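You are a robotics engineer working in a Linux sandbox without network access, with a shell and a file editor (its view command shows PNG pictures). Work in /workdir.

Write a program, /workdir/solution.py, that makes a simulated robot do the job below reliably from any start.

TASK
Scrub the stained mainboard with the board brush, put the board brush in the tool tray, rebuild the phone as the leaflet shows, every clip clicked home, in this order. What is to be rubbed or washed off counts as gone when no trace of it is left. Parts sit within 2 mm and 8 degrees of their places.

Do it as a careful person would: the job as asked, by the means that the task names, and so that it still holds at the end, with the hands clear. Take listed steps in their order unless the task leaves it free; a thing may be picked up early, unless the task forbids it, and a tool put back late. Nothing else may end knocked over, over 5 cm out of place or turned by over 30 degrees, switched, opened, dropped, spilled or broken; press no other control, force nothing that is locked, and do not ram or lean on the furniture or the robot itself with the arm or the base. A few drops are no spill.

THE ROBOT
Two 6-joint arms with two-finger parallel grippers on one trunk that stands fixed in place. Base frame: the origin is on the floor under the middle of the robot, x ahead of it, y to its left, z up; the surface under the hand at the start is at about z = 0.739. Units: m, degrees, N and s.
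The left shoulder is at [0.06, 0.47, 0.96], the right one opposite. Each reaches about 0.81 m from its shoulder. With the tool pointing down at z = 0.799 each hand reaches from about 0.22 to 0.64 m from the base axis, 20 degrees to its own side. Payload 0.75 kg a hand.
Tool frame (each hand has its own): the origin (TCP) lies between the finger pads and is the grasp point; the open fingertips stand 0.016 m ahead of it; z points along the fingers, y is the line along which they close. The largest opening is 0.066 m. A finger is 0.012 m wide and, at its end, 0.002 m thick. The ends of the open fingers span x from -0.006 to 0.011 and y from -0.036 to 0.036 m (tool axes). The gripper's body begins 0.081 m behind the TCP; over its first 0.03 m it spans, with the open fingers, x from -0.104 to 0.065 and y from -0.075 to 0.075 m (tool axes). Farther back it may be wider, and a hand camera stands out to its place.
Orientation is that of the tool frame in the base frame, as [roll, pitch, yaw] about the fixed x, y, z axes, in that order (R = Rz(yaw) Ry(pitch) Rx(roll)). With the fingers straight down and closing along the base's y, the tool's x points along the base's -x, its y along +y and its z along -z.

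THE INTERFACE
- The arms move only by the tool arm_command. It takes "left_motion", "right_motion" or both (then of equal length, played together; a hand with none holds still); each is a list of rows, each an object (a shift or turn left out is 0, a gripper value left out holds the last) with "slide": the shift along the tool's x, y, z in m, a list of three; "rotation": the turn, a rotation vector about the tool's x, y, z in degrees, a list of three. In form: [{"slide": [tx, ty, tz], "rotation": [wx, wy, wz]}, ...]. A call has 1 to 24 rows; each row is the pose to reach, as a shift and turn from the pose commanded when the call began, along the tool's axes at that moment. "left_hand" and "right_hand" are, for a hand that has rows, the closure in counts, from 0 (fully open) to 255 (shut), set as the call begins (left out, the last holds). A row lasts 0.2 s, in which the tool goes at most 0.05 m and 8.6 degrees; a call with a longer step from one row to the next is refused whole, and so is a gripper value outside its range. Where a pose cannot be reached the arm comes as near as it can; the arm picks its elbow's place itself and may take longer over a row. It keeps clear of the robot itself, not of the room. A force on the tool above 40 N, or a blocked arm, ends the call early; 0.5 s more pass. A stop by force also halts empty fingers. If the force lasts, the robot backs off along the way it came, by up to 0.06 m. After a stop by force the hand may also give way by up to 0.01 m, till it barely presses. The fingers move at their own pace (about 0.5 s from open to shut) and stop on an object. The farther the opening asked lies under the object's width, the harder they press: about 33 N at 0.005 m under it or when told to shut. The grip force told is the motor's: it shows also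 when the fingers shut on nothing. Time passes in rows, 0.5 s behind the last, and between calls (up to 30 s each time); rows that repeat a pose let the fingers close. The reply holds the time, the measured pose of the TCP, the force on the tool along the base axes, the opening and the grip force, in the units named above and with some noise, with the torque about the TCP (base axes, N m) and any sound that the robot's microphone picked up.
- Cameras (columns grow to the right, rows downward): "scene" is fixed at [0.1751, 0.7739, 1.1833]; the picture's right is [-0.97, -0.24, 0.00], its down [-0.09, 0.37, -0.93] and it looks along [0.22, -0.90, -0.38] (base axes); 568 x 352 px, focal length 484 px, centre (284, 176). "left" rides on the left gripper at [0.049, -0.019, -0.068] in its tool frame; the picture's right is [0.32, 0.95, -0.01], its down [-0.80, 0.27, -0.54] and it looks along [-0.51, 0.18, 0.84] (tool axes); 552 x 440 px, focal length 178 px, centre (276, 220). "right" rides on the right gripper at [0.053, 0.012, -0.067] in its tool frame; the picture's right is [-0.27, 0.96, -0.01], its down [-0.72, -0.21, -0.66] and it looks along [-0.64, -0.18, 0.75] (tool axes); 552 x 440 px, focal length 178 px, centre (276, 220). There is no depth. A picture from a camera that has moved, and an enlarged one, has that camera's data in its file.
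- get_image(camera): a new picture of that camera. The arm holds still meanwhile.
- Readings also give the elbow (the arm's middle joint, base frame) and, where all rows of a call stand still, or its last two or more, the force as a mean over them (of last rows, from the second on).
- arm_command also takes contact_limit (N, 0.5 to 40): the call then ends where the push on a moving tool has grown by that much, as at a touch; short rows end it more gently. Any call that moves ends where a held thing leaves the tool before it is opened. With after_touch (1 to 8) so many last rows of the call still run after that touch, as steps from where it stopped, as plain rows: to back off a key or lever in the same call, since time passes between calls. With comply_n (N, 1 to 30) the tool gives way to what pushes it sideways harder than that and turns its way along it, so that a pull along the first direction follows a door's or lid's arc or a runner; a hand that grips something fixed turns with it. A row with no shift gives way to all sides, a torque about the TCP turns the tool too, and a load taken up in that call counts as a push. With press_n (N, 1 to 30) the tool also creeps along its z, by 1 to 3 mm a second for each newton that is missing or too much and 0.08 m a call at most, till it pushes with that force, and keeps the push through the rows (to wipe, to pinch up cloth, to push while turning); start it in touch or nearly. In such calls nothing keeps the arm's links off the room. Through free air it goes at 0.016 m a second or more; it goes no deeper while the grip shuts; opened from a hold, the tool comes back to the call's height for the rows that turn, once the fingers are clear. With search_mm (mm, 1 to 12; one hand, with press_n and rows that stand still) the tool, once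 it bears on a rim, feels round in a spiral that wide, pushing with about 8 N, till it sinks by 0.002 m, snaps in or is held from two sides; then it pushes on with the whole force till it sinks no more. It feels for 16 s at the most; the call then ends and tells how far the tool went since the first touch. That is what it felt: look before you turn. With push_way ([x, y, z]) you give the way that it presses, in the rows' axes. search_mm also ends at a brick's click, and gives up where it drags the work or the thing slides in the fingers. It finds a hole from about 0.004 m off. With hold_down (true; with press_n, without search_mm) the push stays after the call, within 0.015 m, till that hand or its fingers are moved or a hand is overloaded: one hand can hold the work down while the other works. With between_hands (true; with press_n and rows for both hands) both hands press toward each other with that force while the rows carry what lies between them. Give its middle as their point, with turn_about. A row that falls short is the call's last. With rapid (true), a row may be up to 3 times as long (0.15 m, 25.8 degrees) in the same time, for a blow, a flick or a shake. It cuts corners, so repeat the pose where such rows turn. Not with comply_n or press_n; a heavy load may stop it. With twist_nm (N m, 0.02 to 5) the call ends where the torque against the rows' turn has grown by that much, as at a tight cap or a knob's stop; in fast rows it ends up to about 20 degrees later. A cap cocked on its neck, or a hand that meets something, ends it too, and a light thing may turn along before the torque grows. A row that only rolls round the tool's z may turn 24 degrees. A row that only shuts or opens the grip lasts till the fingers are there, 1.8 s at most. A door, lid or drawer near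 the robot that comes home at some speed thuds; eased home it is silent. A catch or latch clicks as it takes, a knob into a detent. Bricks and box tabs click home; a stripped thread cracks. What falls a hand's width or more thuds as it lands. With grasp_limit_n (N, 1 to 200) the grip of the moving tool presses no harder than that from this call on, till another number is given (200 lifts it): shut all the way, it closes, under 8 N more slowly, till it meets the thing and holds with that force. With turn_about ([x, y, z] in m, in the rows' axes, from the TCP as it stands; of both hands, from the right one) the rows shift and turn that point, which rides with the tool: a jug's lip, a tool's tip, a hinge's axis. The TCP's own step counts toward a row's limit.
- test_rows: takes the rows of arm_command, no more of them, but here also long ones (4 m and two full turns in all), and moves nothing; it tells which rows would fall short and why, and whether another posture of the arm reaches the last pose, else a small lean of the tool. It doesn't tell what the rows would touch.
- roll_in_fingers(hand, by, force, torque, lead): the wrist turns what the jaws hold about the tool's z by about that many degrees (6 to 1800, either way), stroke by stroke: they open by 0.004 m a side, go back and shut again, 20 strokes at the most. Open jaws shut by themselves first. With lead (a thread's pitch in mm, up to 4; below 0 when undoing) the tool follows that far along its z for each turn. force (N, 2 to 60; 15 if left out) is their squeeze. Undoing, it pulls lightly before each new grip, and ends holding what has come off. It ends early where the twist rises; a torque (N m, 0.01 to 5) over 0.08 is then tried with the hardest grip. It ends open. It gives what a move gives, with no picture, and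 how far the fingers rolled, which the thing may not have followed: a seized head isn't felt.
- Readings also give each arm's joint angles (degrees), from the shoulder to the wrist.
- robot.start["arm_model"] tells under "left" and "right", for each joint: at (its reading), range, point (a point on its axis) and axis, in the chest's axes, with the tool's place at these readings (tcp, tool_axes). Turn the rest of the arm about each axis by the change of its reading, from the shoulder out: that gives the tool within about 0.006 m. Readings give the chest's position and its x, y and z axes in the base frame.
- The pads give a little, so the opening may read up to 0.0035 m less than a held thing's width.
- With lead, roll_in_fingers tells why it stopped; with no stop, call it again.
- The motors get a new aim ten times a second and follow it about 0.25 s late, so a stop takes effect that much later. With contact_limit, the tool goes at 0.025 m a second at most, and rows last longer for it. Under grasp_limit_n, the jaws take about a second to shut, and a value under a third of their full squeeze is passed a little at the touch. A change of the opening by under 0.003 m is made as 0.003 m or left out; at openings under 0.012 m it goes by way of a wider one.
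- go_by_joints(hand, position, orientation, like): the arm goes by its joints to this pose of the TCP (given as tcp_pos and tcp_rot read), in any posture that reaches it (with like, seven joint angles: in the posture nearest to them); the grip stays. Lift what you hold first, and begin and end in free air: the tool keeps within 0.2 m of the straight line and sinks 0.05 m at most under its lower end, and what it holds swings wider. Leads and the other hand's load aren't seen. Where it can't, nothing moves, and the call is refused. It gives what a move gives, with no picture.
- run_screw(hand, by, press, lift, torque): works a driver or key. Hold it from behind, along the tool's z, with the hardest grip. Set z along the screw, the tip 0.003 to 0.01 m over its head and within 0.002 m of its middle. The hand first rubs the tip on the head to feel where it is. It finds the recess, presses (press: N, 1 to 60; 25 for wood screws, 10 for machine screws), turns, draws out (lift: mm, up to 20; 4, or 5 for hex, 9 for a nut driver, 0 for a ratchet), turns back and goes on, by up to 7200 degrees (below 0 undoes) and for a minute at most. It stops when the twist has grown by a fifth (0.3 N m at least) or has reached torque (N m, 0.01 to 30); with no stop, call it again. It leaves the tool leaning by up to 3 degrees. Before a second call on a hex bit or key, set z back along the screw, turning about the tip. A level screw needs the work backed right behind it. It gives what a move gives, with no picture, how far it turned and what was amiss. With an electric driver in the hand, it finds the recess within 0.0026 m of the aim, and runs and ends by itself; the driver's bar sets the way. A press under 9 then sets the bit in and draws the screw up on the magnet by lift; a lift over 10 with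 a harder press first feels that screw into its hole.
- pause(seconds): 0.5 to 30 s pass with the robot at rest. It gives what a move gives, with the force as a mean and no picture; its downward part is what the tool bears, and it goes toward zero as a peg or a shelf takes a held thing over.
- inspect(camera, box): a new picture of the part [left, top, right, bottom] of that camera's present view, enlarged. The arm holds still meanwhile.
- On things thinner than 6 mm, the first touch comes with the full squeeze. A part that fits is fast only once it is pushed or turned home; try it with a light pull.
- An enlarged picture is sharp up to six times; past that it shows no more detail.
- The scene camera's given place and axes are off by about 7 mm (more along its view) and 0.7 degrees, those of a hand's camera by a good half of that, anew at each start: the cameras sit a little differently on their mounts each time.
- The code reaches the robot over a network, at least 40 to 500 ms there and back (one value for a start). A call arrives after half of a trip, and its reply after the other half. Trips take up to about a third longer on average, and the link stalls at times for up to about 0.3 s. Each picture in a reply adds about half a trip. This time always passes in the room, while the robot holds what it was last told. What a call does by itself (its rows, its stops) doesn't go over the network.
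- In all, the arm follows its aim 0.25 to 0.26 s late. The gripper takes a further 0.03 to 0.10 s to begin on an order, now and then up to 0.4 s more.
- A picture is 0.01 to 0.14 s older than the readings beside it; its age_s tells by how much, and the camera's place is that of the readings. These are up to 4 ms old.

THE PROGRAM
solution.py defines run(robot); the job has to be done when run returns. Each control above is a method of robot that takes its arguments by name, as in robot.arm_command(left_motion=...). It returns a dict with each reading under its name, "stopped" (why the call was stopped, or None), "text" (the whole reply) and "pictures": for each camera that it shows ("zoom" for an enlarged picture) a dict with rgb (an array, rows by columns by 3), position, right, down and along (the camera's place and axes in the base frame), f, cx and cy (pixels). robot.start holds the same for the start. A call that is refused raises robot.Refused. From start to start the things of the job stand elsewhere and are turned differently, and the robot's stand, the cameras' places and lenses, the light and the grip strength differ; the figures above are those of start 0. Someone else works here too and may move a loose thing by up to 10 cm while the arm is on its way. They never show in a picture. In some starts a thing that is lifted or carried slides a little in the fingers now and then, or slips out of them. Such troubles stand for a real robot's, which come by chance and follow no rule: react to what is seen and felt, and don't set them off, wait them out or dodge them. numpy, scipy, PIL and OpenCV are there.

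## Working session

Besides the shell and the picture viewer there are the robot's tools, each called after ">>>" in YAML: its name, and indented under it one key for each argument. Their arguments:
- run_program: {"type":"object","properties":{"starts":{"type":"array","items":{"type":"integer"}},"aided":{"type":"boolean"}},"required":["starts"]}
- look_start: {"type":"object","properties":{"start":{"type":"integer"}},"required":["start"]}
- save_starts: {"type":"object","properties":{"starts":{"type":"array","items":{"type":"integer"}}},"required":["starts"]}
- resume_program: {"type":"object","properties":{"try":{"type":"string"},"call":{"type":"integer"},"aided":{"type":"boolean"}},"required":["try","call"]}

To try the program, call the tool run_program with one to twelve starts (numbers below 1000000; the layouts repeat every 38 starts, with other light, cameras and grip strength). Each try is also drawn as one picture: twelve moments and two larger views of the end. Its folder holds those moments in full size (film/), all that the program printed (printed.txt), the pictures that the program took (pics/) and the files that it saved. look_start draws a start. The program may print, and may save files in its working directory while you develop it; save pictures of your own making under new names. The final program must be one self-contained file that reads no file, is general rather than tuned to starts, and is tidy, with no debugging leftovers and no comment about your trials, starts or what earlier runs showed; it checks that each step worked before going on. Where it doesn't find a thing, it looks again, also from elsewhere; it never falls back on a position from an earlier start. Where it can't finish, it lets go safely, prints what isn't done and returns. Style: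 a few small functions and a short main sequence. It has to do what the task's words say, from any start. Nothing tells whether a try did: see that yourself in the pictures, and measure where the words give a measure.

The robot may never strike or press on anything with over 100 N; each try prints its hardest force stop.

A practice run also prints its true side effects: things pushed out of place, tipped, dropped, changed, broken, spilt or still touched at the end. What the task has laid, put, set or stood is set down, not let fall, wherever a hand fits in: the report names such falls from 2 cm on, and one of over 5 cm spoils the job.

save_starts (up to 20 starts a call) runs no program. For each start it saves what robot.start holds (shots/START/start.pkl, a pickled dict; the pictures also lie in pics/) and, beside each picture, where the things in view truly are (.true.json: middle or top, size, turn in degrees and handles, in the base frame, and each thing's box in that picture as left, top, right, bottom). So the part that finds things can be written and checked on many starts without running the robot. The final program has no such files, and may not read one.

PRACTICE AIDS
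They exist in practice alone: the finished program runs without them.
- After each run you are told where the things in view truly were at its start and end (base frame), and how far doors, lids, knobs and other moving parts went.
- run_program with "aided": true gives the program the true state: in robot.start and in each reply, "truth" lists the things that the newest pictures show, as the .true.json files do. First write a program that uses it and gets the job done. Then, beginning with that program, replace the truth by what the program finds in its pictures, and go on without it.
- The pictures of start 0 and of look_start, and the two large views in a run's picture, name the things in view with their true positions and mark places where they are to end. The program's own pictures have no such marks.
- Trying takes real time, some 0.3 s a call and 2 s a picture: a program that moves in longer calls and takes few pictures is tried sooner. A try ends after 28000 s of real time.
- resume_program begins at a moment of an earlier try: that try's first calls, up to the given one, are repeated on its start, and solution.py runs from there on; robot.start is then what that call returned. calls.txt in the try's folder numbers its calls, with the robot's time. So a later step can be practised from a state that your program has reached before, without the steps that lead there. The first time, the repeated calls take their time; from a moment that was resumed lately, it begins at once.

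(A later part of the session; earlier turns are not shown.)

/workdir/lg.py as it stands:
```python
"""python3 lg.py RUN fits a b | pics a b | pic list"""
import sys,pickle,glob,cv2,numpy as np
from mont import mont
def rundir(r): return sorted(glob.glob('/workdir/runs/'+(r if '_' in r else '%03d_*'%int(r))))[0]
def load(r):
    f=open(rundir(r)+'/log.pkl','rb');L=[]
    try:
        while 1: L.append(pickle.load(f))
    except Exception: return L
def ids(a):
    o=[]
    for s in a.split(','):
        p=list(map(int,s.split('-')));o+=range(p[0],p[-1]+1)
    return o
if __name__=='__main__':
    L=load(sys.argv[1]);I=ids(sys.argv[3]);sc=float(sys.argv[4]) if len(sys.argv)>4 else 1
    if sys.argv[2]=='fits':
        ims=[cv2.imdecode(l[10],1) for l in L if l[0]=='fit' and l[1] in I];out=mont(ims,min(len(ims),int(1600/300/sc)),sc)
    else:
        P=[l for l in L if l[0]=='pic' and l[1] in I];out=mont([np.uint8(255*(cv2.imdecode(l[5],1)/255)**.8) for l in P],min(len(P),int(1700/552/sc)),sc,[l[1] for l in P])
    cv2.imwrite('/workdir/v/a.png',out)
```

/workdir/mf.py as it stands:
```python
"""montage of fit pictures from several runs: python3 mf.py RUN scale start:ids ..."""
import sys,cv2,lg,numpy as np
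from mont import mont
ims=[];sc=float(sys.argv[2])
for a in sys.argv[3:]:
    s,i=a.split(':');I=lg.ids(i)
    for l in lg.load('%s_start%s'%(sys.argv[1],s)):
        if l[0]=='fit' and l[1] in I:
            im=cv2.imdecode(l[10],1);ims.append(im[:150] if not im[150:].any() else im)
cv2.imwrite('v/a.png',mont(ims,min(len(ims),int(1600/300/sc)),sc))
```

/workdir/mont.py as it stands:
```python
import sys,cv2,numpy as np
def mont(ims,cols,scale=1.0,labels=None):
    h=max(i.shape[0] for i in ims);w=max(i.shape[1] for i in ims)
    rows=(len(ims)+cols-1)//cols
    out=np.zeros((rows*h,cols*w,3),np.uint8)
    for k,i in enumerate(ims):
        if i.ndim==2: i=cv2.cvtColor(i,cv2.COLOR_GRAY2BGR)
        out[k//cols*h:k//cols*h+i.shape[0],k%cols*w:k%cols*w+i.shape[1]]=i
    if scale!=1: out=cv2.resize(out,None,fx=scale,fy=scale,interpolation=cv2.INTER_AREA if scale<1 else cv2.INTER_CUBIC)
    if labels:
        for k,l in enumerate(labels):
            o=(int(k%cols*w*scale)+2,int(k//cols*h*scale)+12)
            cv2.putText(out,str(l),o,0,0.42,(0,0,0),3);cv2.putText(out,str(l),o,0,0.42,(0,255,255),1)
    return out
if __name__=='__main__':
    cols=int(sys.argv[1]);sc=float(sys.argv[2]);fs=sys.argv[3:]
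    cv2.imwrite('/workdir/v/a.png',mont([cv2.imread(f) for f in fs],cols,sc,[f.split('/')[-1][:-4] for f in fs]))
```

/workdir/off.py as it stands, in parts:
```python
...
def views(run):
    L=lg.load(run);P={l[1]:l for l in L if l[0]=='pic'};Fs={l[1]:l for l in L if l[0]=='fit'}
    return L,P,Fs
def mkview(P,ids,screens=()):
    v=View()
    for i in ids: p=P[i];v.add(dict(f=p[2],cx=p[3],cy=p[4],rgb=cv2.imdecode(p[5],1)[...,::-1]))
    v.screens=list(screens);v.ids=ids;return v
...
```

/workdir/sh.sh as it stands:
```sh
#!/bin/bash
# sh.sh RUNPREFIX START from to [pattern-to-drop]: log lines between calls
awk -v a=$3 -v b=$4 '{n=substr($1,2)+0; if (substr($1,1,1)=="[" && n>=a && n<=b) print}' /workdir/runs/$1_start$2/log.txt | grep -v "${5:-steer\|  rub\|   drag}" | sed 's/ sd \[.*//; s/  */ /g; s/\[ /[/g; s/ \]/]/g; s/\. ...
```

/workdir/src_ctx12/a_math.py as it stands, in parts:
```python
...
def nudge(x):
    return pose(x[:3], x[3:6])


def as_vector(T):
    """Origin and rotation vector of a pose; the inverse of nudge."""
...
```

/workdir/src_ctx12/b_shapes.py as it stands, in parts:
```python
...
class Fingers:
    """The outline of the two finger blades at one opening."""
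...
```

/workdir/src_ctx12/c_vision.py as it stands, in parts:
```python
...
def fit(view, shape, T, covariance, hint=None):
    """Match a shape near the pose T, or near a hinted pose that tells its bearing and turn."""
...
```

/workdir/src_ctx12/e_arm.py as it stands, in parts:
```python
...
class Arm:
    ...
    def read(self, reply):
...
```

View /workdir/v/a.png

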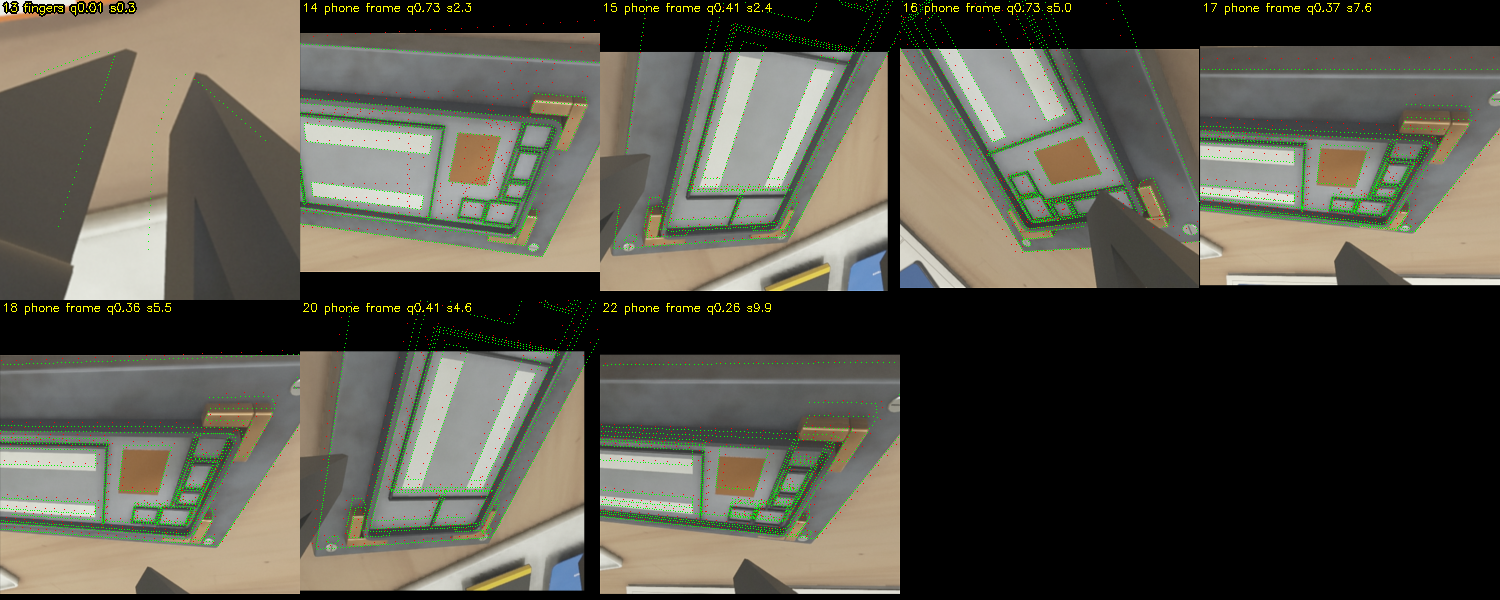

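```bash
cd /workdir; ./sh.sh 041 1063 0 100 | cut -c1-120; timeout 100 python3 -u mf.py 041 1.0 1063:13,14,15,16,17,18,20,22
```

```text
[9] phone? 0.50956315 [453.73 -74.17 748.6 0 -0 -124.8]
[12] fit 1 r phone frame q 0.67 s 1.8 [11.67 3.53 3.84 -2.63 2.76 -0.05]
[16] fit 2 r fingers held q 0.80 s 1.5 [0.99 0.94 3.68 0.09 0.14 0.07]
[19] fit 3 r fingers held q 0.72 s 1.3 [-0.11 0.03 0.18 0.15 -0.04 0.07]
[21] fit 4 r fingers held q 0.80 s 1.5 [-0.04 0.08 0.08 0.19 -0.02 0.14]
[25] fit 5 r phone frame q 0.69 s 3.4 [0.9 -1.47 2.2 -0.08 -0.26 -0.12]
[29] fit 6 r phone frame q 0.73 s 1.3 [-0.14 -0.24 0.79 -0.05 0.2 -0.01]
[33] fit 7 r phone frame q 0.67 s 4.7 [0.4 -1.21 0.91 0.22 -0.04 0.09]
[37] fit 8 r phone frame q 0.73 s 6.4 [-0.95 -2.2 -0.36 -0.15 0.11 0.21]
[41] fit 9 r phone frame q 0.68 s 7.5 [-0.27 2.28 -0.08 -0.13 0.02 -0.05]
[45] fit 10 r phone frame q 0.69 s 5.4 [0.36 2.09 0.29 -0.02 -0.01 -0.07]
[45] cal [0.43 0.17 0.26 -3.27 1.83 1.1 0.11 0.23 0.17 -0.48 -1.41 -0.63 -1.39 3.06 -2.2 -0.24 0.28 0.02] 744.6167156374
[52] fit 11 l fingers held q 0.59 s 4.9 [-2.85 1.46 8.68 0.58 0.02 -1.15]
[55] fit 12 l fingers held q 0.05 s 1.1 [0.09 -0.02 -0.03 -0.02 0.14 -0.]
[57] fit 13 l fingers held q 0.01 s 0.3 [-0.02 0.01 -0 0.03 -0.03 0.02]
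[61] fit 14 l phone frame q 0.73 s 2.3 [-14.63 9.87 -5.98 1.8 4.04 -4.]
[65] fit 15 l phone frame q 0.41 s 2.4 [0.64 -0.34 -0.09 -0.01 -0.54 -0.23]
[70] fit 16 l phone frame q 0.73 s 5.0 [-1.73 -3.15 -2.65 -0.56 0.3 0.12]
[74] fit 17 l phone frame q 0.37 s 7.6 [2.32 2.4 2.44 0.07 -0.29 -0.08]
[78] fit 18 l phone frame q 0.36 s 5.5 [1.56 0.3 2.11 -0.07 -0.22 -0.03]
[82] fit 19 l phone frame q 0.70 s 1.5 [0.49 0.14 0.76 0.11 -0.05 -0.03]
[86] fit 20 l phone frame q 0.41 s 4.6 [0.65 2.2 1.16 0.17 -0.17 -0.07]
[91] fit 21 l phone frame q 0.72 s 0.7 [-0.24 -0.01 -0.33 -0.01 0 0.01]
[95] fit 22 l phone frame q 0.26 s 9.9 [2.71 -1.34 2.66 -0.37 -0.32 -0.17]
[99] fit 23 l phone frame q 0.36 s 6.9 [1.78 0.39 1.96 -0.09 -0.2 -0.08]
[99] Traceback (most recent call last):
```

View /workdir/v/a.png

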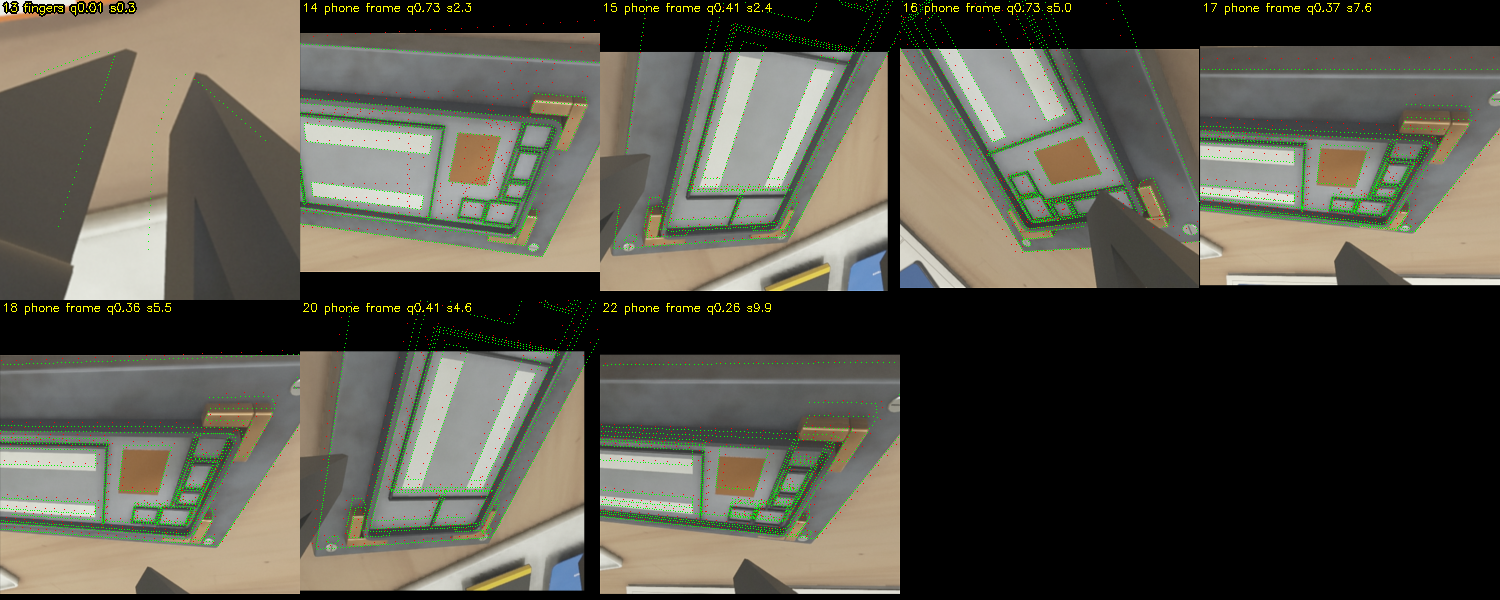

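```bash
cd /workdir && cat off.py; for d in runs/040* runs/041*; do echo -n "${d##*start}: "; grep -m22 "  fit " $d/log.txt | awk '{for(i=1;i<=NF;i++){if($i=="q")q=$(i+1);if($i=="s")s=$(i+1)}; if($0~/fingers/)printf "F%d/%s ",q*100,s; else if($0~/phone/) printf "%d/%s ",q*100,s}'; echo; done | cut -c1-170
```

```text
"""offline helpers: rebuild views from a run's log"""
from solution import *
import lg
def views(run):
    L=lg.load(run);P={l[1]:l for l in L if l[0]=='pic'};Fs={l[1]:l for l in L if l[0]=='fit'}
    return L,P,Fs
def mkview(P,ids,screens=()):
    v=View()
    for i in ids: p=P[i];v.add(dict(f=p[2],cx=p[3],cy=p[4],rgb=cv2.imdecode(p[5],1)[...,::-1]))
    v.screens=list(screens);v.ids=ids;return v
import glob
def bench(run):
    """the bench after the survey, with its scans' pictures, and the truth"""
    L,P,Fs=views(run);sc=[l for l in L if l[0]=='scans'][0]
    b=DEBUG.restore(None,sorted(glob.glob(lg.rundir(run)+'/ck*.pkl'),key=lambda f:int(f.split('ck')[-1][:-4]))[0])[0]
    return b,P,sc[1],sc[2]
def eye_of(b,p):
    A=[a for a in b.arms if a.side==p[6]][0];return A.pose_at(p[7])@A.mount
def true_pose(b,truth,n):
    def tp(t): return pose(np.r_[(t.get('centre') or t['top'])[:2],t['foot_top_z'][0] if 'foot_top_z' in t else t['top'][2]-.004]*1000,t['yaw']*Z)
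    return level(b.phone.pose)@inv(tp(truth['phone frame']))@tp(truth[n])
def ck(run,k):
    for f in sorted(glob.glob(lg.rundir(run)+'/ck*.pkl'),key=lambda f:int(f.split('ck')[-1][:-4])):
        b,kk=DEBUG.restore(None,f)
        if kk==k: return b
112: 41/1.1 16/5.8 16/20.4 17/4.9 77/1.3 F95/2.0 F88/1.5 F78/0.8 78/1.1 78/1.6 70/2.5 76/0.8 78/1.3 F90/2.4 F88/1.6 F84/0.7 73/1.4 67/1.5 76/2.6 71/4.5 76/3.6 
76: 67/0.9 F96/2.2 F93/1.2 F88/1.2 69/3.3 62/1.5 70/0.5 66/1.3 70/0.9 F95/1.3 F90/1.5 F91/1.3 69/1.4 75/2.0 68/3.7 66/3.6 68/1.3 
77: 76/1.5 F78/1.6 F88/1.4 F95/0.3 75/1.3 74/1.6 76/2.6 74/2.2 78/1.7 F95/1.0 F86/1.2 F91/0.4 71/2.5 70/1.9 69/2.7 69/1.6 69/2.1 
79: 72/1.0 F84/2.0 F85/1.5 F82/0.7 70/1.9 75/2.6 75/1.3 72/2.1 70/1.4 F93/2.1 F88/1.5 F92/0.8 75/3.2 77/3.3 75/1.9 73/1.2 76/2.0 
80: 72/1.4 F88/2.8 F87/1.4 F86/0.8 74/1.0 74/2.6 68/1.6 73/1.2 74/1.2 F79/1.4 F91/1.8 F86/0.7 76/2.6 74/1.4 78/1.7 72/1.7 75/0.6 
81: 68/2.0 F88/1.7 F90/1.2 F90/0.3 69/3.2 63/1.0 69/1.7 64/4.1 69/3.2 F95/3.0 F87/1.4 F91/0.8 69/4.4 76/3.3 72/2.8 67/3.2 68/2.1 
86: 70/1.5 F78/2.3 F81/1.0 F93/0.6 73/3.5 72/1.4 73/2.7 70/2.4 75/1.7 F95/2.5 F86/1.9 F91/1.0 74/1.9 72/3.1 73/3.1 73/1.1 73/0.9 
87: 73/1.9 F90/3.2 F85/1.4 F88/0.9 74/2.3 72/2.8 67/1.8 70/2.0 74/1.7 F97/1.8 F88/1.5 F84/0.6 73/1.5 68/1.6 72/1.8 70/2.0 70/1.6 
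89: 64/0.9 F91/2.1 F79/1.5 F56/0.3 68/7.8 73/5.2 74/6.1 73/3.8 64/2.3 65/1.4 F84/1.7 F87/1.4 F81/0.7 75/3.3 73/1.4 71/1.2 70/1.2 71/0.9 
90: 74/1.4 F97/1.1 F80/1.2 F88/1.0 76/2.0 75/2.0 75/2.8 74/3.4 78/2.3 F95/2.7 F87/1.3 F82/0.7 71/3.5 68/2.1 70/0.9 70/1.4 70/1.0 
96: 72/1.8 F91/1.1 F91/1.3 F87/0.5 72/2.0 68/1.3 74/1.5 67/2.7 72/1.7 F95/1.3 F89/1.2 F84/0.4 68/3.5 69/4.6 65/3.4 68/2.3 68/1.4 
97: 74/1.2 F95/0.6 F82/1.4 F80/0.5 75/3.5 76/1.7 70/2.0 73/2.1 75/2.3 F87/1.2 F88/1.4 F90/1.1 74/3.3 76/2.1 77/2.6 72/0.9 71/1.1 
1051: 77/0.5 F95/3.0 F87/1.3 F91/0.4 77/1.5 77/1.6 74/1.0 74/1.1 76/1.4 F95/3.0 F88/1.5 F88/0.4 75/1.2 70/2.2 76/1.6 72/2.4 74/1.0 
1053: 68/1.3 F83/2.6 F70/1.4 F88/0.8 72/2.1 71/1.9 68/2.6 72/2.2 73/2.9 F96/1.3 F89/1.6 F84/1.0 76/1.2 74/1.6 74/2.7 72/0.8 72/1.3 
1056: 76/1.6 F94/1.8 F86/1.4 F81/0.5 76/6.3 77/2.9 75/1.8 71/2.2 73/1.0 F85/1.2 F88/1.5 F84/0.4 72/1.7 66/3.2 73/3.0 71/1.8 71/1.3 
1058: 62/0.9 F95/1.8 F86/1.4 F87/0.9 66/5.6 66/1.9 73/3.6 66/2.8 64/0.7 F92/1.6 F89/1.3 F89/1.0 69/2.7 67/1.8 68/1.8 67/0.8 71/1.4 
1063: 67/1.8 F80/1.5 F72/1.3 F80/1.5 69/3.4 73/1.3 67/4.7 73/6.4 68/7.5 69/5.4 F59/4.9 F5/1.1 F1/0.3 73/2.3 41/2.4 73/5.0 37/7.6 36/5.5 70/1.5 41/4.6 72/0.7 26/9.9 
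118: 77/1.3 F95/2.5 F88/1.4 F87/0.5 76/1.0 77/2.3 71/1.5 74/1.2 77/1.0 F87/2.6 F93/1.2 F89/0.3 72/2.5 71/3.8 74/2.2 67/1.3 69/0.5 
119: 76/2.0 F87/2.8 F90/1.5 F92/0.6 75/2.3 70/1.1 78/1.5 73/3.4 76/3.0 F91/1.6 F86/1.3 F86/0.3 66/4.4 69/1.9 65/2.8 64/3.5 64/1.5 
128: 72/1.4 F96/2.4 F80/1.3 F92/0.3 74/2.4 72/1.3 73/2.9 73/3.2 76/1.9 F95/1.3 F85/1.4 F92/0.3 72/3.2 71/2.5 71/1.5 71/1.3 71/1.0 
129: 70/1.6 F90/2.6 F86/1.2 F89/0.4 72/1.0 74/3.4 65/1.8 72/0.7 71/1.5 F96/1.3 F90/1.5 F90/1.2 77/1.9 73/2.2 75/1.1 72/1.7 73/1.2 
131: 78/1.7 F83/1.9 F86/1.4 F90/0.9 77/1.2 79/3.2 74/1.2 76/1.5 76/0.6 F96/0.8 F90/1.3 F86/0.5 74/2.3 75/2.2 75/3.0 69/2.5 72/0.8 
135: 74/1.2 F95/0.8 F81/1.2 F80/0.5 75/2.3 75/2.2 70/2.8 73/1.9 74/2.0 F94/1.2 F83/1.4 F93/0.4 72/3.9 73/1.4 73/1.9 68/1.4 68/1.4 
150: 73/1.0 F93/2.5 F86/1.2 F93/0.4 74/5.8 75/2.6 70/2.5 74/1.7 75/1.4 F91/2.1 F91/1.5 F89/0.5 74/1.3 66/2.4 77/2.1 72/4.0 76/3.1 
```

```bash
cd /workdir && grep -n "def fit" -A14 src/z_debug.py | cut -c1-260 | head -40; sed -n 120,160p src/b_shapes.py
```

```text
53:    def fit(c, arm, view, thing, T, S, move, quality, surprise):
54-        c.n += 1
55-        c.say('  fit', c.n, 'pic', c.npic, arm.side[0], thing.name, 'held' if thing.hand else '', 'q %.2f s %.1f' % (quality, surprise), move, 'sd', np.sqrt(np.diag(S)))
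56-        im = draw_fit(view, thing.shape, T @ nudge(move), T, label='%d %s q%.2f s%.1f' % (c.n, thing.name, quality, surprise))
57-        c.keep('fit', c.n, thing.name, view.ids, view.screens, T, S, move, quality, surprise, cv2.imencode('.png', im)[1], arm.side, arm.q, bool(thing.hand))
58-
59-    @classmethod
60-    def guess(c, thing, likeness, qualities, T):
61-        c.guesses = getattr(c, 'guesses', [])[-20:] + [(round(float(likeness), 2), np.array(qualities), round(tilt(T)), T[:3, 3])]
62-
63-    @classmethod
64-    def scan(c, scan, arm):
65-        c.keep('scan', c.calls, arm.view.ids, arm.view.screens, arm.eye, scan.plane, scan.half)
66-
67-    @classmethod
        fine = np.float32(palette)[label]
        fine[side] *= [0.7, 0.7, 0.7, 1]
        return cv2.resize(fine.reshape(6 * n, 6 * n, 4), (2 * n, 2 * n), interpolation=cv2.INTER_AREA)


TIP = np.array([3.2, 0, 17.0])      # the middle of the shut fingers' end, in the tool's axes
TIP_WIDTH = 11.6                    # as far as touching goes
BLADE_END = TIP + [[5, 1.6, 0], [5, 0, 0], [-5, 0, 0], [-5, 1.6, 0]]
BLADE_TAPER = np.array([[.202, .437, -1], [.123, .089, -1], [-.328, .086, -1], [-.25, .437, -1]])


class Fingers:
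    """The outline of the two finger blades at one opening."""
    step, radius = 1.0, np.inf

    def __init__(self, opening):
        self.opening = opening

    def blades(self, length):
        corners = np.r_[BLADE_END, BLADE_END + length * BLADE_TAPER] + self.opening / 2 * Y
        return [corners, corners * [1, -1, 1]]

    def outline(self):
        """Points all round the ends of the blades."""
        rims = np.array([blade[4:] for length in range(0, 12) for blade in self.blades(length)])
        return np.linspace(rims, np.roll(rims, 1, 1), 6).reshape(-1, 3)

    def edges(self, eye):
        points, ways = [], []
        for corners in self.blades(16):
            for a, b in corners[[[0, 4], [0, 1], [1, 5], [1, 2], [2, 6]]]:
                side = (corners - eye) @ unit(np.cross(a - eye, b - a))
                if side.min() > -0.05 or side.max() < 0.05:
                    for along in np.arange(0.8, norm(b - a) - 0.6, self.step):
                        points.append(a + along * unit(b - a))
                        ways.append(-np.sign(side.sum()) * unit(b - a))
        return np.array(points), np.array(ways), np.ones((len(points), 3))


# --------------------------------------------------------------- the phone
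# Each part's axes are those of the phone once it is in: x from the cameras to the charging port.
```

```bash
cd /workdir && cat > t37.py <<'E'
from off import *
np.set_printoptions(precision=2,suppress=True,linewidth=150)
L,P,Fs=views(sys.argv[1])
ids=[i for i in Fs if Fs[i][2]=='fingers']
for n,i in enumerate(ids):
    l=Fs[i];v=mkview(P,l[3],l[4])
    if n%3==0: T,S=l[5],l[6]
    sh=Fingers((66,33.13,8.02)[n%3]-.1)
    r=np.random.default_rng(0)
    out=[]
    for k in range(8):
        m=np.linalg.cholesky(S)@r.normal(size=6)*(k>0)*1.2
        q,mv,_=fit(v,sh,T@nudge(m),S);out.append((q,as_vector(nudge(m)@nudge(mv))))
    print(i,' '.join('%.2f'%o[0] for o in out),max(out,key=first)[1],out[0][1])
E
timeout 120 python3 -u t37.py 041_start1063; timeout 120 python3 -u t37.py 040_start89
```

```text
Traceback (most recent call last):
  File "/workdir/t37.py", line 3, in <module>
    L,P,Fs=views(sys.argv[1])
                 ^^^
NameError: name 'sys' is not defined. Did you forget to import 'sys'?
Traceback (most recent call last):
  File "/workdir/t37.py", line 3, in <module>
    L,P,Fs=views(sys.argv[1])
                 ^^^
NameError: name 'sys' is not defined. Did you forget to import 'sys'?
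```

```bash
cd /workdir && sed -i 's/^import lg/import lg,sys/' off.py; timeout 120 python3 -u t37.py 041_start1063; timeout 120 python3 -u t37.py 040_start89
```

```text
2 0.79 0.76 0.77 0.79 0.77 0.80 0.78 0.79 [0.96 1.   3.73 0.25 0.2  0.16] [0.99 0.94 3.68 0.09 0.14 0.07]
3 0.74 0.73 0.73 0.75 0.73 0.75 0.75 0.73 [ 0.77  0.98  4.17  0.44 -0.08  0.17] [ 0.79  0.91  4.11  0.12  0.07 -0.04]
4 0.79 0.75 0.28 0.81 0.77 0.80 0.83 0.78 [ 0.73  1.03  4.24  0.56 -0.25  0.54] [1.42 1.23 2.71 0.12 0.07 0.16]
11 0.59 0.50 0.60 0.91 0.92 0.90 0.91 0.87 [-5.11  4.2  15.24 -0.21 -0.23 -0.12] [-2.85  1.46  8.69  0.58  0.02 -1.15]
12 0.90 0.90 0.90 0.90 0.90 0.89 0.91 0.86 [-5.15  4.48 15.48  0.43 -0.42  0.46] [-5.27  4.36 15.65 -0.04 -0.13  0.07]
13 0.86 0.85 0.88 0.84 0.84 0.85 0.83 0.74 [-4.52  4.06 13.95 -0.12 -0.24 -0.23] [-4.26  4.   13.37  0.06 -0.11 -0.13]
2 0.91 0.92 0.92 0.90 0.92 0.90 0.89 0.87 [ 3.23  2.7  -4.21 -0.06 -0.25 -0.45] [ 3.2   2.78 -4.17  0.13 -0.14 -0.33]
3 0.81 0.81 0.82 0.81 0.81 0.81 0.80 0.76 [ 2.99  2.68 -3.74  0.01 -0.29 -0.45] [ 2.96  2.73 -3.7   0.2  -0.14 -0.31]
4 0.61 0.54 0.61 0.57 0.61 0.62 0.57 0.53 [ 2.79  2.76 -3.39  0.29 -0.04  0.24] [ 3.15  2.81 -4.09  0.14 -0.1   0.1 ]
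11 0.83 0.84 0.84 0.83 0.84 0.83 0.83 0.80 [-0.69 -0.17 -1.32 -0.41 -0.27  0.29] [-0.68 -0.11 -1.34 -0.27 -0.17  0.38]
12 0.90 0.92 0.91 0.90 0.92 0.90 0.90 0.87 [-0.89 -0.15 -0.95 -0.59 -0.37  0.28] [-0.88 -0.1  -0.98 -0.39 -0.22  0.42]
13 0.81 0.84 0.84 0.81 0.83 0.80 0.81 0.81 [-0.83 -0.15 -1.11 -0.48 -0.34  0.14] [-0.88 -0.15 -1.05 -0.45 -0.17  0.05]
```

```bash
cd /workdir && cat > t38.py <<'E'
import glob,re,numpy as np
np.set_printoptions(precision=2,suppress=True,linewidth=170)
R={}
for f in glob.glob('runs/03[6-9]*/log.txt')+glob.glob('runs/04*/log.txt'):
    t=open(f).read()
    for k,m in enumerate(re.findall(r'\] cal \[([^\]]*)\]',t)[:2]):
        v=np.array(m.split(),float)
        if len(v)==18: R[f.split('start')[1],k]=v
A=np.array(list(R.values()));print(len(A));print(A.mean(0));print(A.std(0));print(abs(A).max(0))
E
timeout 100 python3 t38.py
```

```text
79
[-0.03 -0.07 -0.    0.06  0.38  0.13  0.08 -0.07  0.11  0.01 -0.01 -0.1  -0.39  0.15 -0.31 -0.04  0.02  0.04]
[0.63 0.38 0.44 2.32 1.25 2.11 0.25 0.28 0.13 0.67 1.36 0.6  2.43 2.78 4.48 0.25 0.23 0.22]
[ 1.5   1.33  1.18  5.17  2.66  7.09  0.66  0.84  0.46  2.16  4.79  1.92  6.23  6.56 11.62  0.78  0.57  0.46]
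```

```bash
cd /workdir && ./sh.sh 041 135 335 640 "steer\|  rub\|   drag\|phone frame" | cut -c1-150; timeout 60 python3 t32.py 041 shield 330
```

```text
[342] INSPECT 45 board shield h78 score 1.44 like 0.61 [425.4 -35.1 0.2] off 1 tilt 1 yaw 158 true [421 -33.] 0 158.0
[342] plan board shield left direct [-112 40 0.] [-10 40 0.] 32.4 cost 3.6
[353] fit 46 l board shield q 0.64 s 1.8 [0.13 2.37 0.71 -0.31 -0.12 -0.34]
[356] fit 47 l board shield q 0.57 s 1.5 [-0.17 1.34 -0.78 0.07 0.16 0.1]
[360] fit 48 l board shield q 0.59 s 2.3 [0.27 -0.76 1.05 0.24 0.01 0.]
[365] FEEL board shield 0.47 lean 39 left [-2.6 2 12.7]
[368] fit 49 l board shield q 0.59 s 2.0 [0.35 -0.52 0.38 0.17 -0 -0.09]
[368] before [0.8 0.27 -1.11 1.03 0.96 1.19] low 0.31 [-13.6 12.2 9.2]
[369] SHUT board shield 31.6 of 32.4
[371] fit 50 l board shield held q 0.54 s 3.2 [-0.25 1.83 0.09 -0.6 0.63 0.97]
[372] rose 20.4
[374] load 0.69 0.71
[374] fit 51 l board shield held q 0.69 s 3.9 [0.04 -0.97 0.22 1.36 -0.54 -0.34]
[386] load 0.78 0.78
[386] fit 54 l board shield held q 0.78 s 1.7 [0.16 -1.1 0.34 -0.11 -0.03 -0.16]
[404] load 0.74 0.77
[404] fit 56 l board shield held q 0.74 s 7.9 [0.22 -0.45 1.22 0.35 -0.08 -0.17]
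[404] fit 57 l board shield held q 0.77 s 1.9 [0.24 -0.36 1.25 0.5 -0.05 -0.27]
[404] hover [0.51 0.23 4.59 0.3 -0.22 -0.3] [4.5 -5.4 -6.6]
[416] load 0.74 0.74
[416] fit 59 l board shield held q 0.74 s 2.0 [0.08 -0.73 0.4 0.75 0.27 -0.02]
[416] hover [-0.35 -0.31 2.95 -0.08 0.97 0.06] [-6.3 7.8 3.8]
[430] MISFIT 64 board shield q 0.77 c 0.00 [-0 -0.3 1.4 0.5 0.6 -0.3] [-42.6 -0.4 8 -0.] tilt 0
[445] touch left [1.82 -1.99 2.04] height 1.93
[447] TEXT ['heard: snap']
[448] press [-40 36 -0.] [-0.31 0.47 -1.55] 7:-0.2/11 12:-1.5/18C 17:-1.6/23C
[462] MISFIT 70 board shield q 0.76 c 0.00 [0.2 -0 0.1 0.7 0.3 -8.7] [-42.6 -0.4 6 -9.] tilt 0
[474] touch left [1.65 -0.85 0.74] height 0.70
[489] MISFIT 76 board shield q 0.76 c 0.00 [0.2 -0 0.1 0.7 0.3 -8.7] [-42.6 -0.4 6 -9.] tilt 0
[502] touch left [1.77 -0.6 0.68] height 0.74
[517] MISFIT 82 board shield q 0.75 c 0.00 [0.1 -0 0.2 0.4 0.4 -8.8] [-42.6 -0.4 6 -9.] tilt 0
[532] touch left [1.18 -1.28 0.48] height 0.39
[548] MISFIT 88 board shield q 0.77 c 0.00 [0.1 -0 0.1 0.7 0.3 -8.7] [-42.6 -0.4 6 -9.] tilt 0
[564] touch left [1.99 -0.87 0.46] height 0.32
[579] MISFIT 94 board shield q 0.75 c 0.00 [0.1 -0 0.2 0.5 0.4 -8.8] [-42.6 -0.4 6 -8.] tilt 0
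[591] touch left [1.26 -0.53 0.63] height 0.57
[606] MISFIT 100 board shield q 0.75 c 0.00 [0.1 -0 0.2 0.4 0.4 -8.8] [-42.6 -0.4 6 -8.] tilt 0
[619] touch left [0.65 -0.69 0.45] height 0.48
[634] MISFIT 106 board shield q 0.75 c 0.00 [0.1 -0 0.2 0.4 0.5 -8.7] [-42.6 -0.4 6 -8.] tilt 0
[634] END board shield [-42.6 -0.4 6 -8.] tilt 0
[634] CHECKPOINT 13 fingerprint sensor cpu 80
[640] INSPECT 107 fingerprint sensor h280 score 1.46 like 0.88 [438.8 108.2 9.8] off 3 tilt 9 yaw 1 true [433 113.] 0 -79.0
118 board H414(-0.2,-0.1,3.2,-0.2) M.8(-0.1,0.1,1.2 t1 y-0/0) h1.3 PC12 M.8(0.1,0,0.1 t1 y-0/-1)
119 board !slip H554(0.2,-0.1,3.2,-0.4) M.8(0.2,0,1.1 t1 y-1/-1) h1.3 PC17 M.8(0,0,0 t1 y-3/-2)
128 board H390(-0.3,0.4,5.1,-0.1) M.8(0,0.1,1.2 t0 y-0/0) h1.1 PC12 M.8(0,-0.1,0.1 t1 y-2/-1)
129 board H400(-0.1,-0.6,2.2,0) M.8(0.1,-0.2,1.2 t1 y0/-1) h1.0 PC12 M.8(0.1,0,0 t1 y-0/-1)
131 board H417(0.2,0.1,3.4,0) M.8(0,-0.4,1.3 t1 y1/1) h1.0 PC17 M.8(0,0,0.1 t0 y0/0)
135 board H416(-0.3,-0.3,3.0,0.1) M.7(0,-0.3,1.4 t1 y-0/0) h1.9 PC12 M.7(0.2,0,0.1 t1 y-9/-9) h0.7 D M.7(0.2,0,0.1 t1 y-9/-9) h0.7 D M.7(0.1,0,0.2 t1 y-9/-9) h0.3 D M.7(0.1,0,0.1 t1 y-9/-9) h0.3 D M.7(0.1,0,0.2 t1 y-9/-8) h0.5 D M.7(0.1,0,0.2 t1 y-9/-8) h0.4 D M.7(0.1,0,0.2 t1 y-9/-8)
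150 board H359(-0.3,0.1,2.9,-0.2) M.8(-0.3,0.1,1.1 t1 y-0/-1) h0.9 PC17 M.8(0,0,0 t0 y-1/-2)
```

```bash
cd /workdir && cat > t39.py <<'E'
import glob,re,sys,numpy as np
def v(s): return np.array(s.split(),float)
for name in sys.argv[2:]:
  for f in sorted(sum((glob.glob('runs/%s*/log.txt'%r) for r in sys.argv[1].split(',')),[])):
    T=open(f).read();L=T.split('\n');m0=None;t=p=None
    py=re.findall(r'\] cal \[[^\]]*\] \S+ \[([^\]]*)\]',T)
    if not py: continue
    py=v(py[-1])[5]
    for l in L:
        m=re.search(r'MISFIT \d+ (.*?) q \S+ (?:c \S+ )?\[([^\]]*)\] \[([^\]]*)\]',l)
        if m:
            if name in m[1]:
                e=v(m[2])
                if m0 is not None and p is not None and 'C' in p[3]:
                    a=v(p[1]);c,s=np.cos(np.radians(py)),np.sin(np.radians(py));o=v(t[2]);o=[c*o[0]+s*o[1],-s*o[0]+c*o[1]]
                    print(name[:4],f.split('start')[1].split('/')[0],t[1][0],'yaw%4d lean%3d off(%.1f %.1f) h%s slide %s'%((a[0]-py+180)%360-180,a[1],*o,t[3],v(p[2]).round(1)),'pre',m0[[0,1,5]].round(1),'d %.1f'%(e[5]-m0[5]),re.sub(r'\d+:[-.\d]*/','',p[3]))
                m0=e
            else: m0=None
            p=None
        t=re.search(r'touch (\w+) \[([^\]]*)\] height (\S+)',l) or t
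        p=re.search(r'press \[([^\]]*)\] \[([^\]]*)\] (.*)',l) or p
E
timeout 100 python3 t39.py 039,040,041 shield bezel ribbon | sed 's/  */ /g; s/\[ /[/g; s/ \]/]/g'
```

```text
Traceback (most recent call last):
  File "/workdir/t39.py", line 15, in <module>
    a=v(p[1]);c,s=np.cos(np.radians(py)),np.sin(np.radians(py));o=v(t[2]);o=[c*o[0]+s*o[1],-s*o[0]+c*o[1]]
                                                                    ~^^^
TypeError: 'NoneType' object is not subscriptable
```

```bash
cd /workdir && timeout 100 python3 t39.py 040,041 shield bezel ribbon | sed 's/  */ /g; s/\[ /[/g; s/ \]/]/g'; sed -n 172,219p src/b_shapes.py | cut -c1-200
```

```text
shie 112 l yaw 60 lean 12 off(0.8 0.1) h1.56 slide [-0.1 0.4 -2.1] pre [0.1 -0.2 0.3] d -2.3 11 17 21C 25C
shie 76 r yaw 90 lean 12 off(-0.2 -0.5) h1.01 slide [-0.3 0.1 -1.3] pre [0.4 -0.3 -0.4] d 0.7 12 17C 24C
shie 77 r yaw 119 lean 20 off(0.1 -0.2) h1.06 slide [-0.3 0.1 -1.6] pre [-0.2 -0.2 -0.6] d 0.2 9 16C 21C
shie 79 r yaw-179 lean 31 off(-0.1 0.0) h0.98 slide [-0.1 -0.2 -1.4] pre [-0.5 0.1 0.7] d -0.9 11 17 21C 28C
shie 80 l yaw 76 lean 25 off(0.7 0.2) h1.41 slide [0.1 -0.3 -1.9] pre [0.2 -0.1 0.6] d -0.9 13 18 22C 28C
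shie 81 r yaw 90 lean 20 off(-0.9 0.6) h1.65 slide [-0.4 -0. -1.5] pre [0.1 0. 0.7] d -2.2 11 16C 20C
shie 86 r yaw 135 lean 20 off(1.4 0.2) h1.44 slide [-0.2 -0.1 -1.9] pre [-0.4 0.1 0.4] d -0.1 11 15 21C 26C
shie 87 r yaw 137 lean 25 off(0.7 -0.1) h0.36 slide [-0.2 -0. -2.3] pre [-0.6 0. 2.1] d 0.2 10 16 20C 27C
shie 89 r yaw-165 lean 12 off(1.5 -0.0) h0.57 slide [-0.2 -0.2 -1.6] pre [-0. 0.2 -0.4] d -0.3 10 16C 21C
shie 90 r yaw 121 lean 25 off(0.1 1.0) h0.92 slide [-0.2 -0.4 -1.7] pre [-0.2 0.1 0.] d -1.1 12 17 22C 28C
shie 96 r yaw 76 lean 16 off(-0.3 -0.2) h1.40 slide [-0.1 0.1 -1.8] pre [-0.4 -0. 0.6] d 0.0 10 17C 23C
shie 97 r yaw 138 lean 25 off(0.1 0.3) h1.22 slide [0.1 -0. -1.5] pre [-0.1 -0.5 4.] d -1.1 11 16C 22C
shie 118 l yaw 75 lean 25 off(0.4 0.8) h1.37 slide [-0. -0.1 -2.4] pre [-0.1 0.1 -0.] d -0.4 12 16C 22C
shie 119 r yaw 89 lean 20 off(0.1 0.6) h1.32 slide [-0. 0.3 -2.2] pre [0.2 -0. -0.6] d -2.0 9 16 20C 26C
shie 128 r yaw 120 lean 25 off(1.0 0.7) h1.15 slide [-0.3 -0.3 -1.5] pre [-0. 0.1 -0.4] d -1.4 12 15C 22C
shie 129 l yaw 75 lean 25 off(0.2 -0.5) h1.00 slide [0.2 0.2 -1.2] pre [0.1 -0.2 0.] d -0.0 11 16C 21C
shie 131 l yaw 61 lean 21 off(0.6 0.2) h1.08 slide [-0.1 0.2 -1.7] pre [-0. -0.4 0.7] d -0.4 10 16 23C 28C
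shie 135 l yaw 59 lean 36 off(1.7 2.1) h1.93 slide [-0.3 0.5 -1.6] pre [-0. -0.3 -0.3] d -8.4 11 18C 23C
shie 150 l yaw 59 lean 12 off(-0.5 -1.3) h0.99 slide [-0. 0.1 -1.6] pre [-0.3 0.1 -0.1] d -1.1 11 17 23C 26C
beze 76 r yaw 91 lean 12 off(0.8 -0.0) h1.83 slide [-0.1 -0.1 -2.2] pre [0.3 -0.5 0.2] d 0.0 11 16 22C 28C
beze 79 r yaw 179 lean 35 off(-0.8 -0.3) h1.62 slide [-0.1 -0.7 -1.5] pre [0.3 0.1 -0.1] d -1.6 10 17 21C 25C
beze 86 r yaw 135 lean 26 off(0.5 -0.5) h1.59 slide [-0.5 -0.1 -1.6] pre [-0.1 -0.2 -0.1] d -10.7 11 15C 20C
beze 87 l yaw 46 lean 20 off(-0.2 -1.1) h1.26 slide [-0.1 0.6 -1.3] pre [0.3 0.3 1.8] d 21.6 12 15C 21C
beze 89 r yaw-165 lean 12 off(0.9 0.2) h0.94 slide [-0.1 -0.1 -1.7] pre [-0.3 -0. -0.2] d -0.2 12 17 21C 28C
beze 129 l yaw 74 lean 30 off(0.2 -0.2) h1.40 slide [0.2 0.1 -1.6] pre [0.1 0.2 -0.1] d 3.0 11 17C 21C
beze 150 l yaw 59 lean 12 off(0.3 -0.0) h1.06 slide [0. 0. -1.9] pre [-0.5 0.3 -0.8] d -0.9 10 15 19C 24C
ribb 112 l yaw 59 lean 12 off(0.3 0.0) h1.22 slide [0. 0.3 -1.6] pre [0. -0.7 -0.4] d 0.0 11 16C 20C
ribb 76 r yaw 105 lean 12 off(0.3 -0.6) h0.93 slide [-0.2 -0. -1.4] pre [0.5 0.5 -0.] d -0.1 13 16C 22C
ribb 77 r yaw 120 lean 13 off(-1.0 0.3) h0.99 slide [0.2 0.1 -1.7] pre [0.2 -0.2 0.] d -0.1 10 15C 20C
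ribb 80 r yaw 164 lean 26 off(-1.0 0.3) h1.28 slide [-0.2 -0.2 -1.8] pre [-0.2 0.1 -0.3] d -0.2 11 15C 22C
ribb 81 r yaw 77 lean 17 off(-0.1 0.7) h0.86 slide [-0.4 0. -1.1] pre [-0.6 0.9 1.6] d -0.1 15C 17C
ribb 86 r yaw 135 lean 12 off(0.1 -0.2) h0.87 slide [-0.7 0.2 -1.5] pre [0.4 0.1 -0.] d 0.0 12 17C 22C
ribb 89 r yaw-164 lean 12 off(0.8 0.7) h1.67 slide [-1.1 0.1 -1.4] pre [0.3 0.5 0.1] d 0.1 11 17C 22C
ribb 90 r yaw 121 lean 12 off(0.4 0.0) h0.41 slide [-0.3 -0.3 -1.] pre [-0.3 0.4 0.] d 0.1 13C 17C
ribb 96 r yaw 91 lean 11 off(-0.3 -0.3) h1.97 slide [0.2 -0.3 -1.5] pre [-0.2 0.3 0.2] d 1.0 11C 17C
ribb 97 r yaw 134 lean 13 off(0.7 -1.0) h0.73 slide [0.1 0.6 -1.1] pre [0. -0.1 0.2] d 0.1 13C 19C
FRAME = (
    [(box(147, 65, radius=3.5), None, FLOOR, GREY), ([box(152, 70, radius=6), box(147, 65, radius=3.5)], None, 8.8, DARK),
     (rect(-52, -32, -22, 6), None, FLOOR + .02, ORANGE),
     (rect(-20, 46, -19, -9), None, FLOOR + .02, WHITE), (rect(-20, 46, 17, 27), None, FLOOR + .02, WHITE)]
    + [([box(length + 2, width + 2, x, y), box(length, width, x, y)], FLOOR, FLOOR + 1.8, 35)
       for length, width, x, y in ((14, 14, -63.5, 22), (12, 12, -48, 22), (9, 9, -67, 6.5),
                                   (8.5, 15, -67, -8), (11, 11, -67, -24))]
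    + [(rect(*rib), FLOOR, FLOOR + 2.4, 35)
       for rib in ((-60.3, -59.3, -32.5, 12.8), (-25.55, -24.55, -25, 32.5), (51, 52, -25, 32.5),
                   (-25, 51, -25, -24), (52, 73.5, 3.5, 4.5))])


def camera(width, body, barrel, height, lens, colour):
    return [(box(width, width), 0, body, colour), (disc(barrel), body, height, DARK),
            (disc(lens), None, height + .02, 36)]


def capped(outline, height, colour, cap, cap_colour):
    return [(outline, 0, height, colour), (cap, None, height + .02, cap_colour)]


PRISMS = {
    "selfie camera": camera(7.72, 2.6, 5.8, 4.7, 3.64, DARK),
    "coin motor": capped(disc(9.68), 3.55, None, disc(7.5), BLUE),
    "earpiece": capped(box(7.4, 13.8, radius=.5), 3.5, DARK, box(4.45, 10.05), PLATE),
    "wide camera": camera(10.75, 4.4, 8.75, 6.3, 5.15, GOLD),
    "main camera": camera(12.7, 4.5, 10.3, 6.6, 6.15, None),
    "stained mainboard": [
        (polygon(3.65, 32.2, -10.45, 32.2, -10.45, 13.3, -29.35, 13.3, -29.35, -32.2, 29.35, -32.2, 29.35, -25.2,
                 3.65, -25.2), None, 2.1, TEAL),
        (box(10.5, 15, -3.6, 22.4), None, 3.3, PLATE), (box(12.8, 12.8, -19.7, -22.2), None, 3.3, PLATE),
        (box(11.85, 3.95, -20.2, 9), None, 3.15, GOLD), (box(5.5, 4.75, 25.05, -28.7), 2.1, 3.3, DARK)],
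    "loudspeaker": capped(box(20, 26.6, radius=3), 4.45, DARK, box(13.1, 18.1), PLATE),
    "charging board": [
        (box(19.85, 34.85, radius=3), None, 2, GREEN), (box(5.05, 6, -5.5, 10.95), None, 2.9, GOLD),
        (box(6.1, 4.6, -5.5, -13.75), 2, 2.85, DARK), (box(7.4, 8.6, 6.05, 10.5, 1), 2, 3.5, PLATE)],
    "flat battery": capped(box(74.6, 55.4, radius=.5), 4.9, DARK, rect(-37.3, -30.45, -27.7, 27.7), GOLD),
    "link ribbon": [(box(54.3, 6), None, 1.35, ORANGE)] + [(box(5.9, 6, x), 0, 1.55, None) for x in (-30.1, 30.1)],
    "board shield": [
        (polygon(16.2, 29.85, 2.6, 29.85, 2.6, 12.95, -16.2, 12.95, -16.2, -29.85, 16.2, -29.85), 0, 1, WHITE),
        ([disc(13.95, 6.3), disc(12.55, 6.3)], None, 1.3, DARK)]
    + [(box(2, .55, x, y), None, 1.3, DARK) for x, y in ((12.9, 26.9), (12.9, -26.9), (-12.7, -26.9), (-12.7, 10))],
    "fingerprint sensor": capped(disc(11.4), 1.7, None, disc(10.05), BLUE),
    "back cover": [([box(150.6, 69.6, radius=6), rect(-69.95, -41.1, 14.8, 28.9, 1), disc(13, -35.4)],
                    None, 1.6, BLUE)],
    "camera bezel": [(box(33.95, 19, radius=4), 0.2, 1.65, DARK)]
    + [prism for x in (-8, 8) for prism in ((disc(11.2, x), None, 2, PLATE), (disc(8.25, x), None, 2.1, BLACK))],
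}
```

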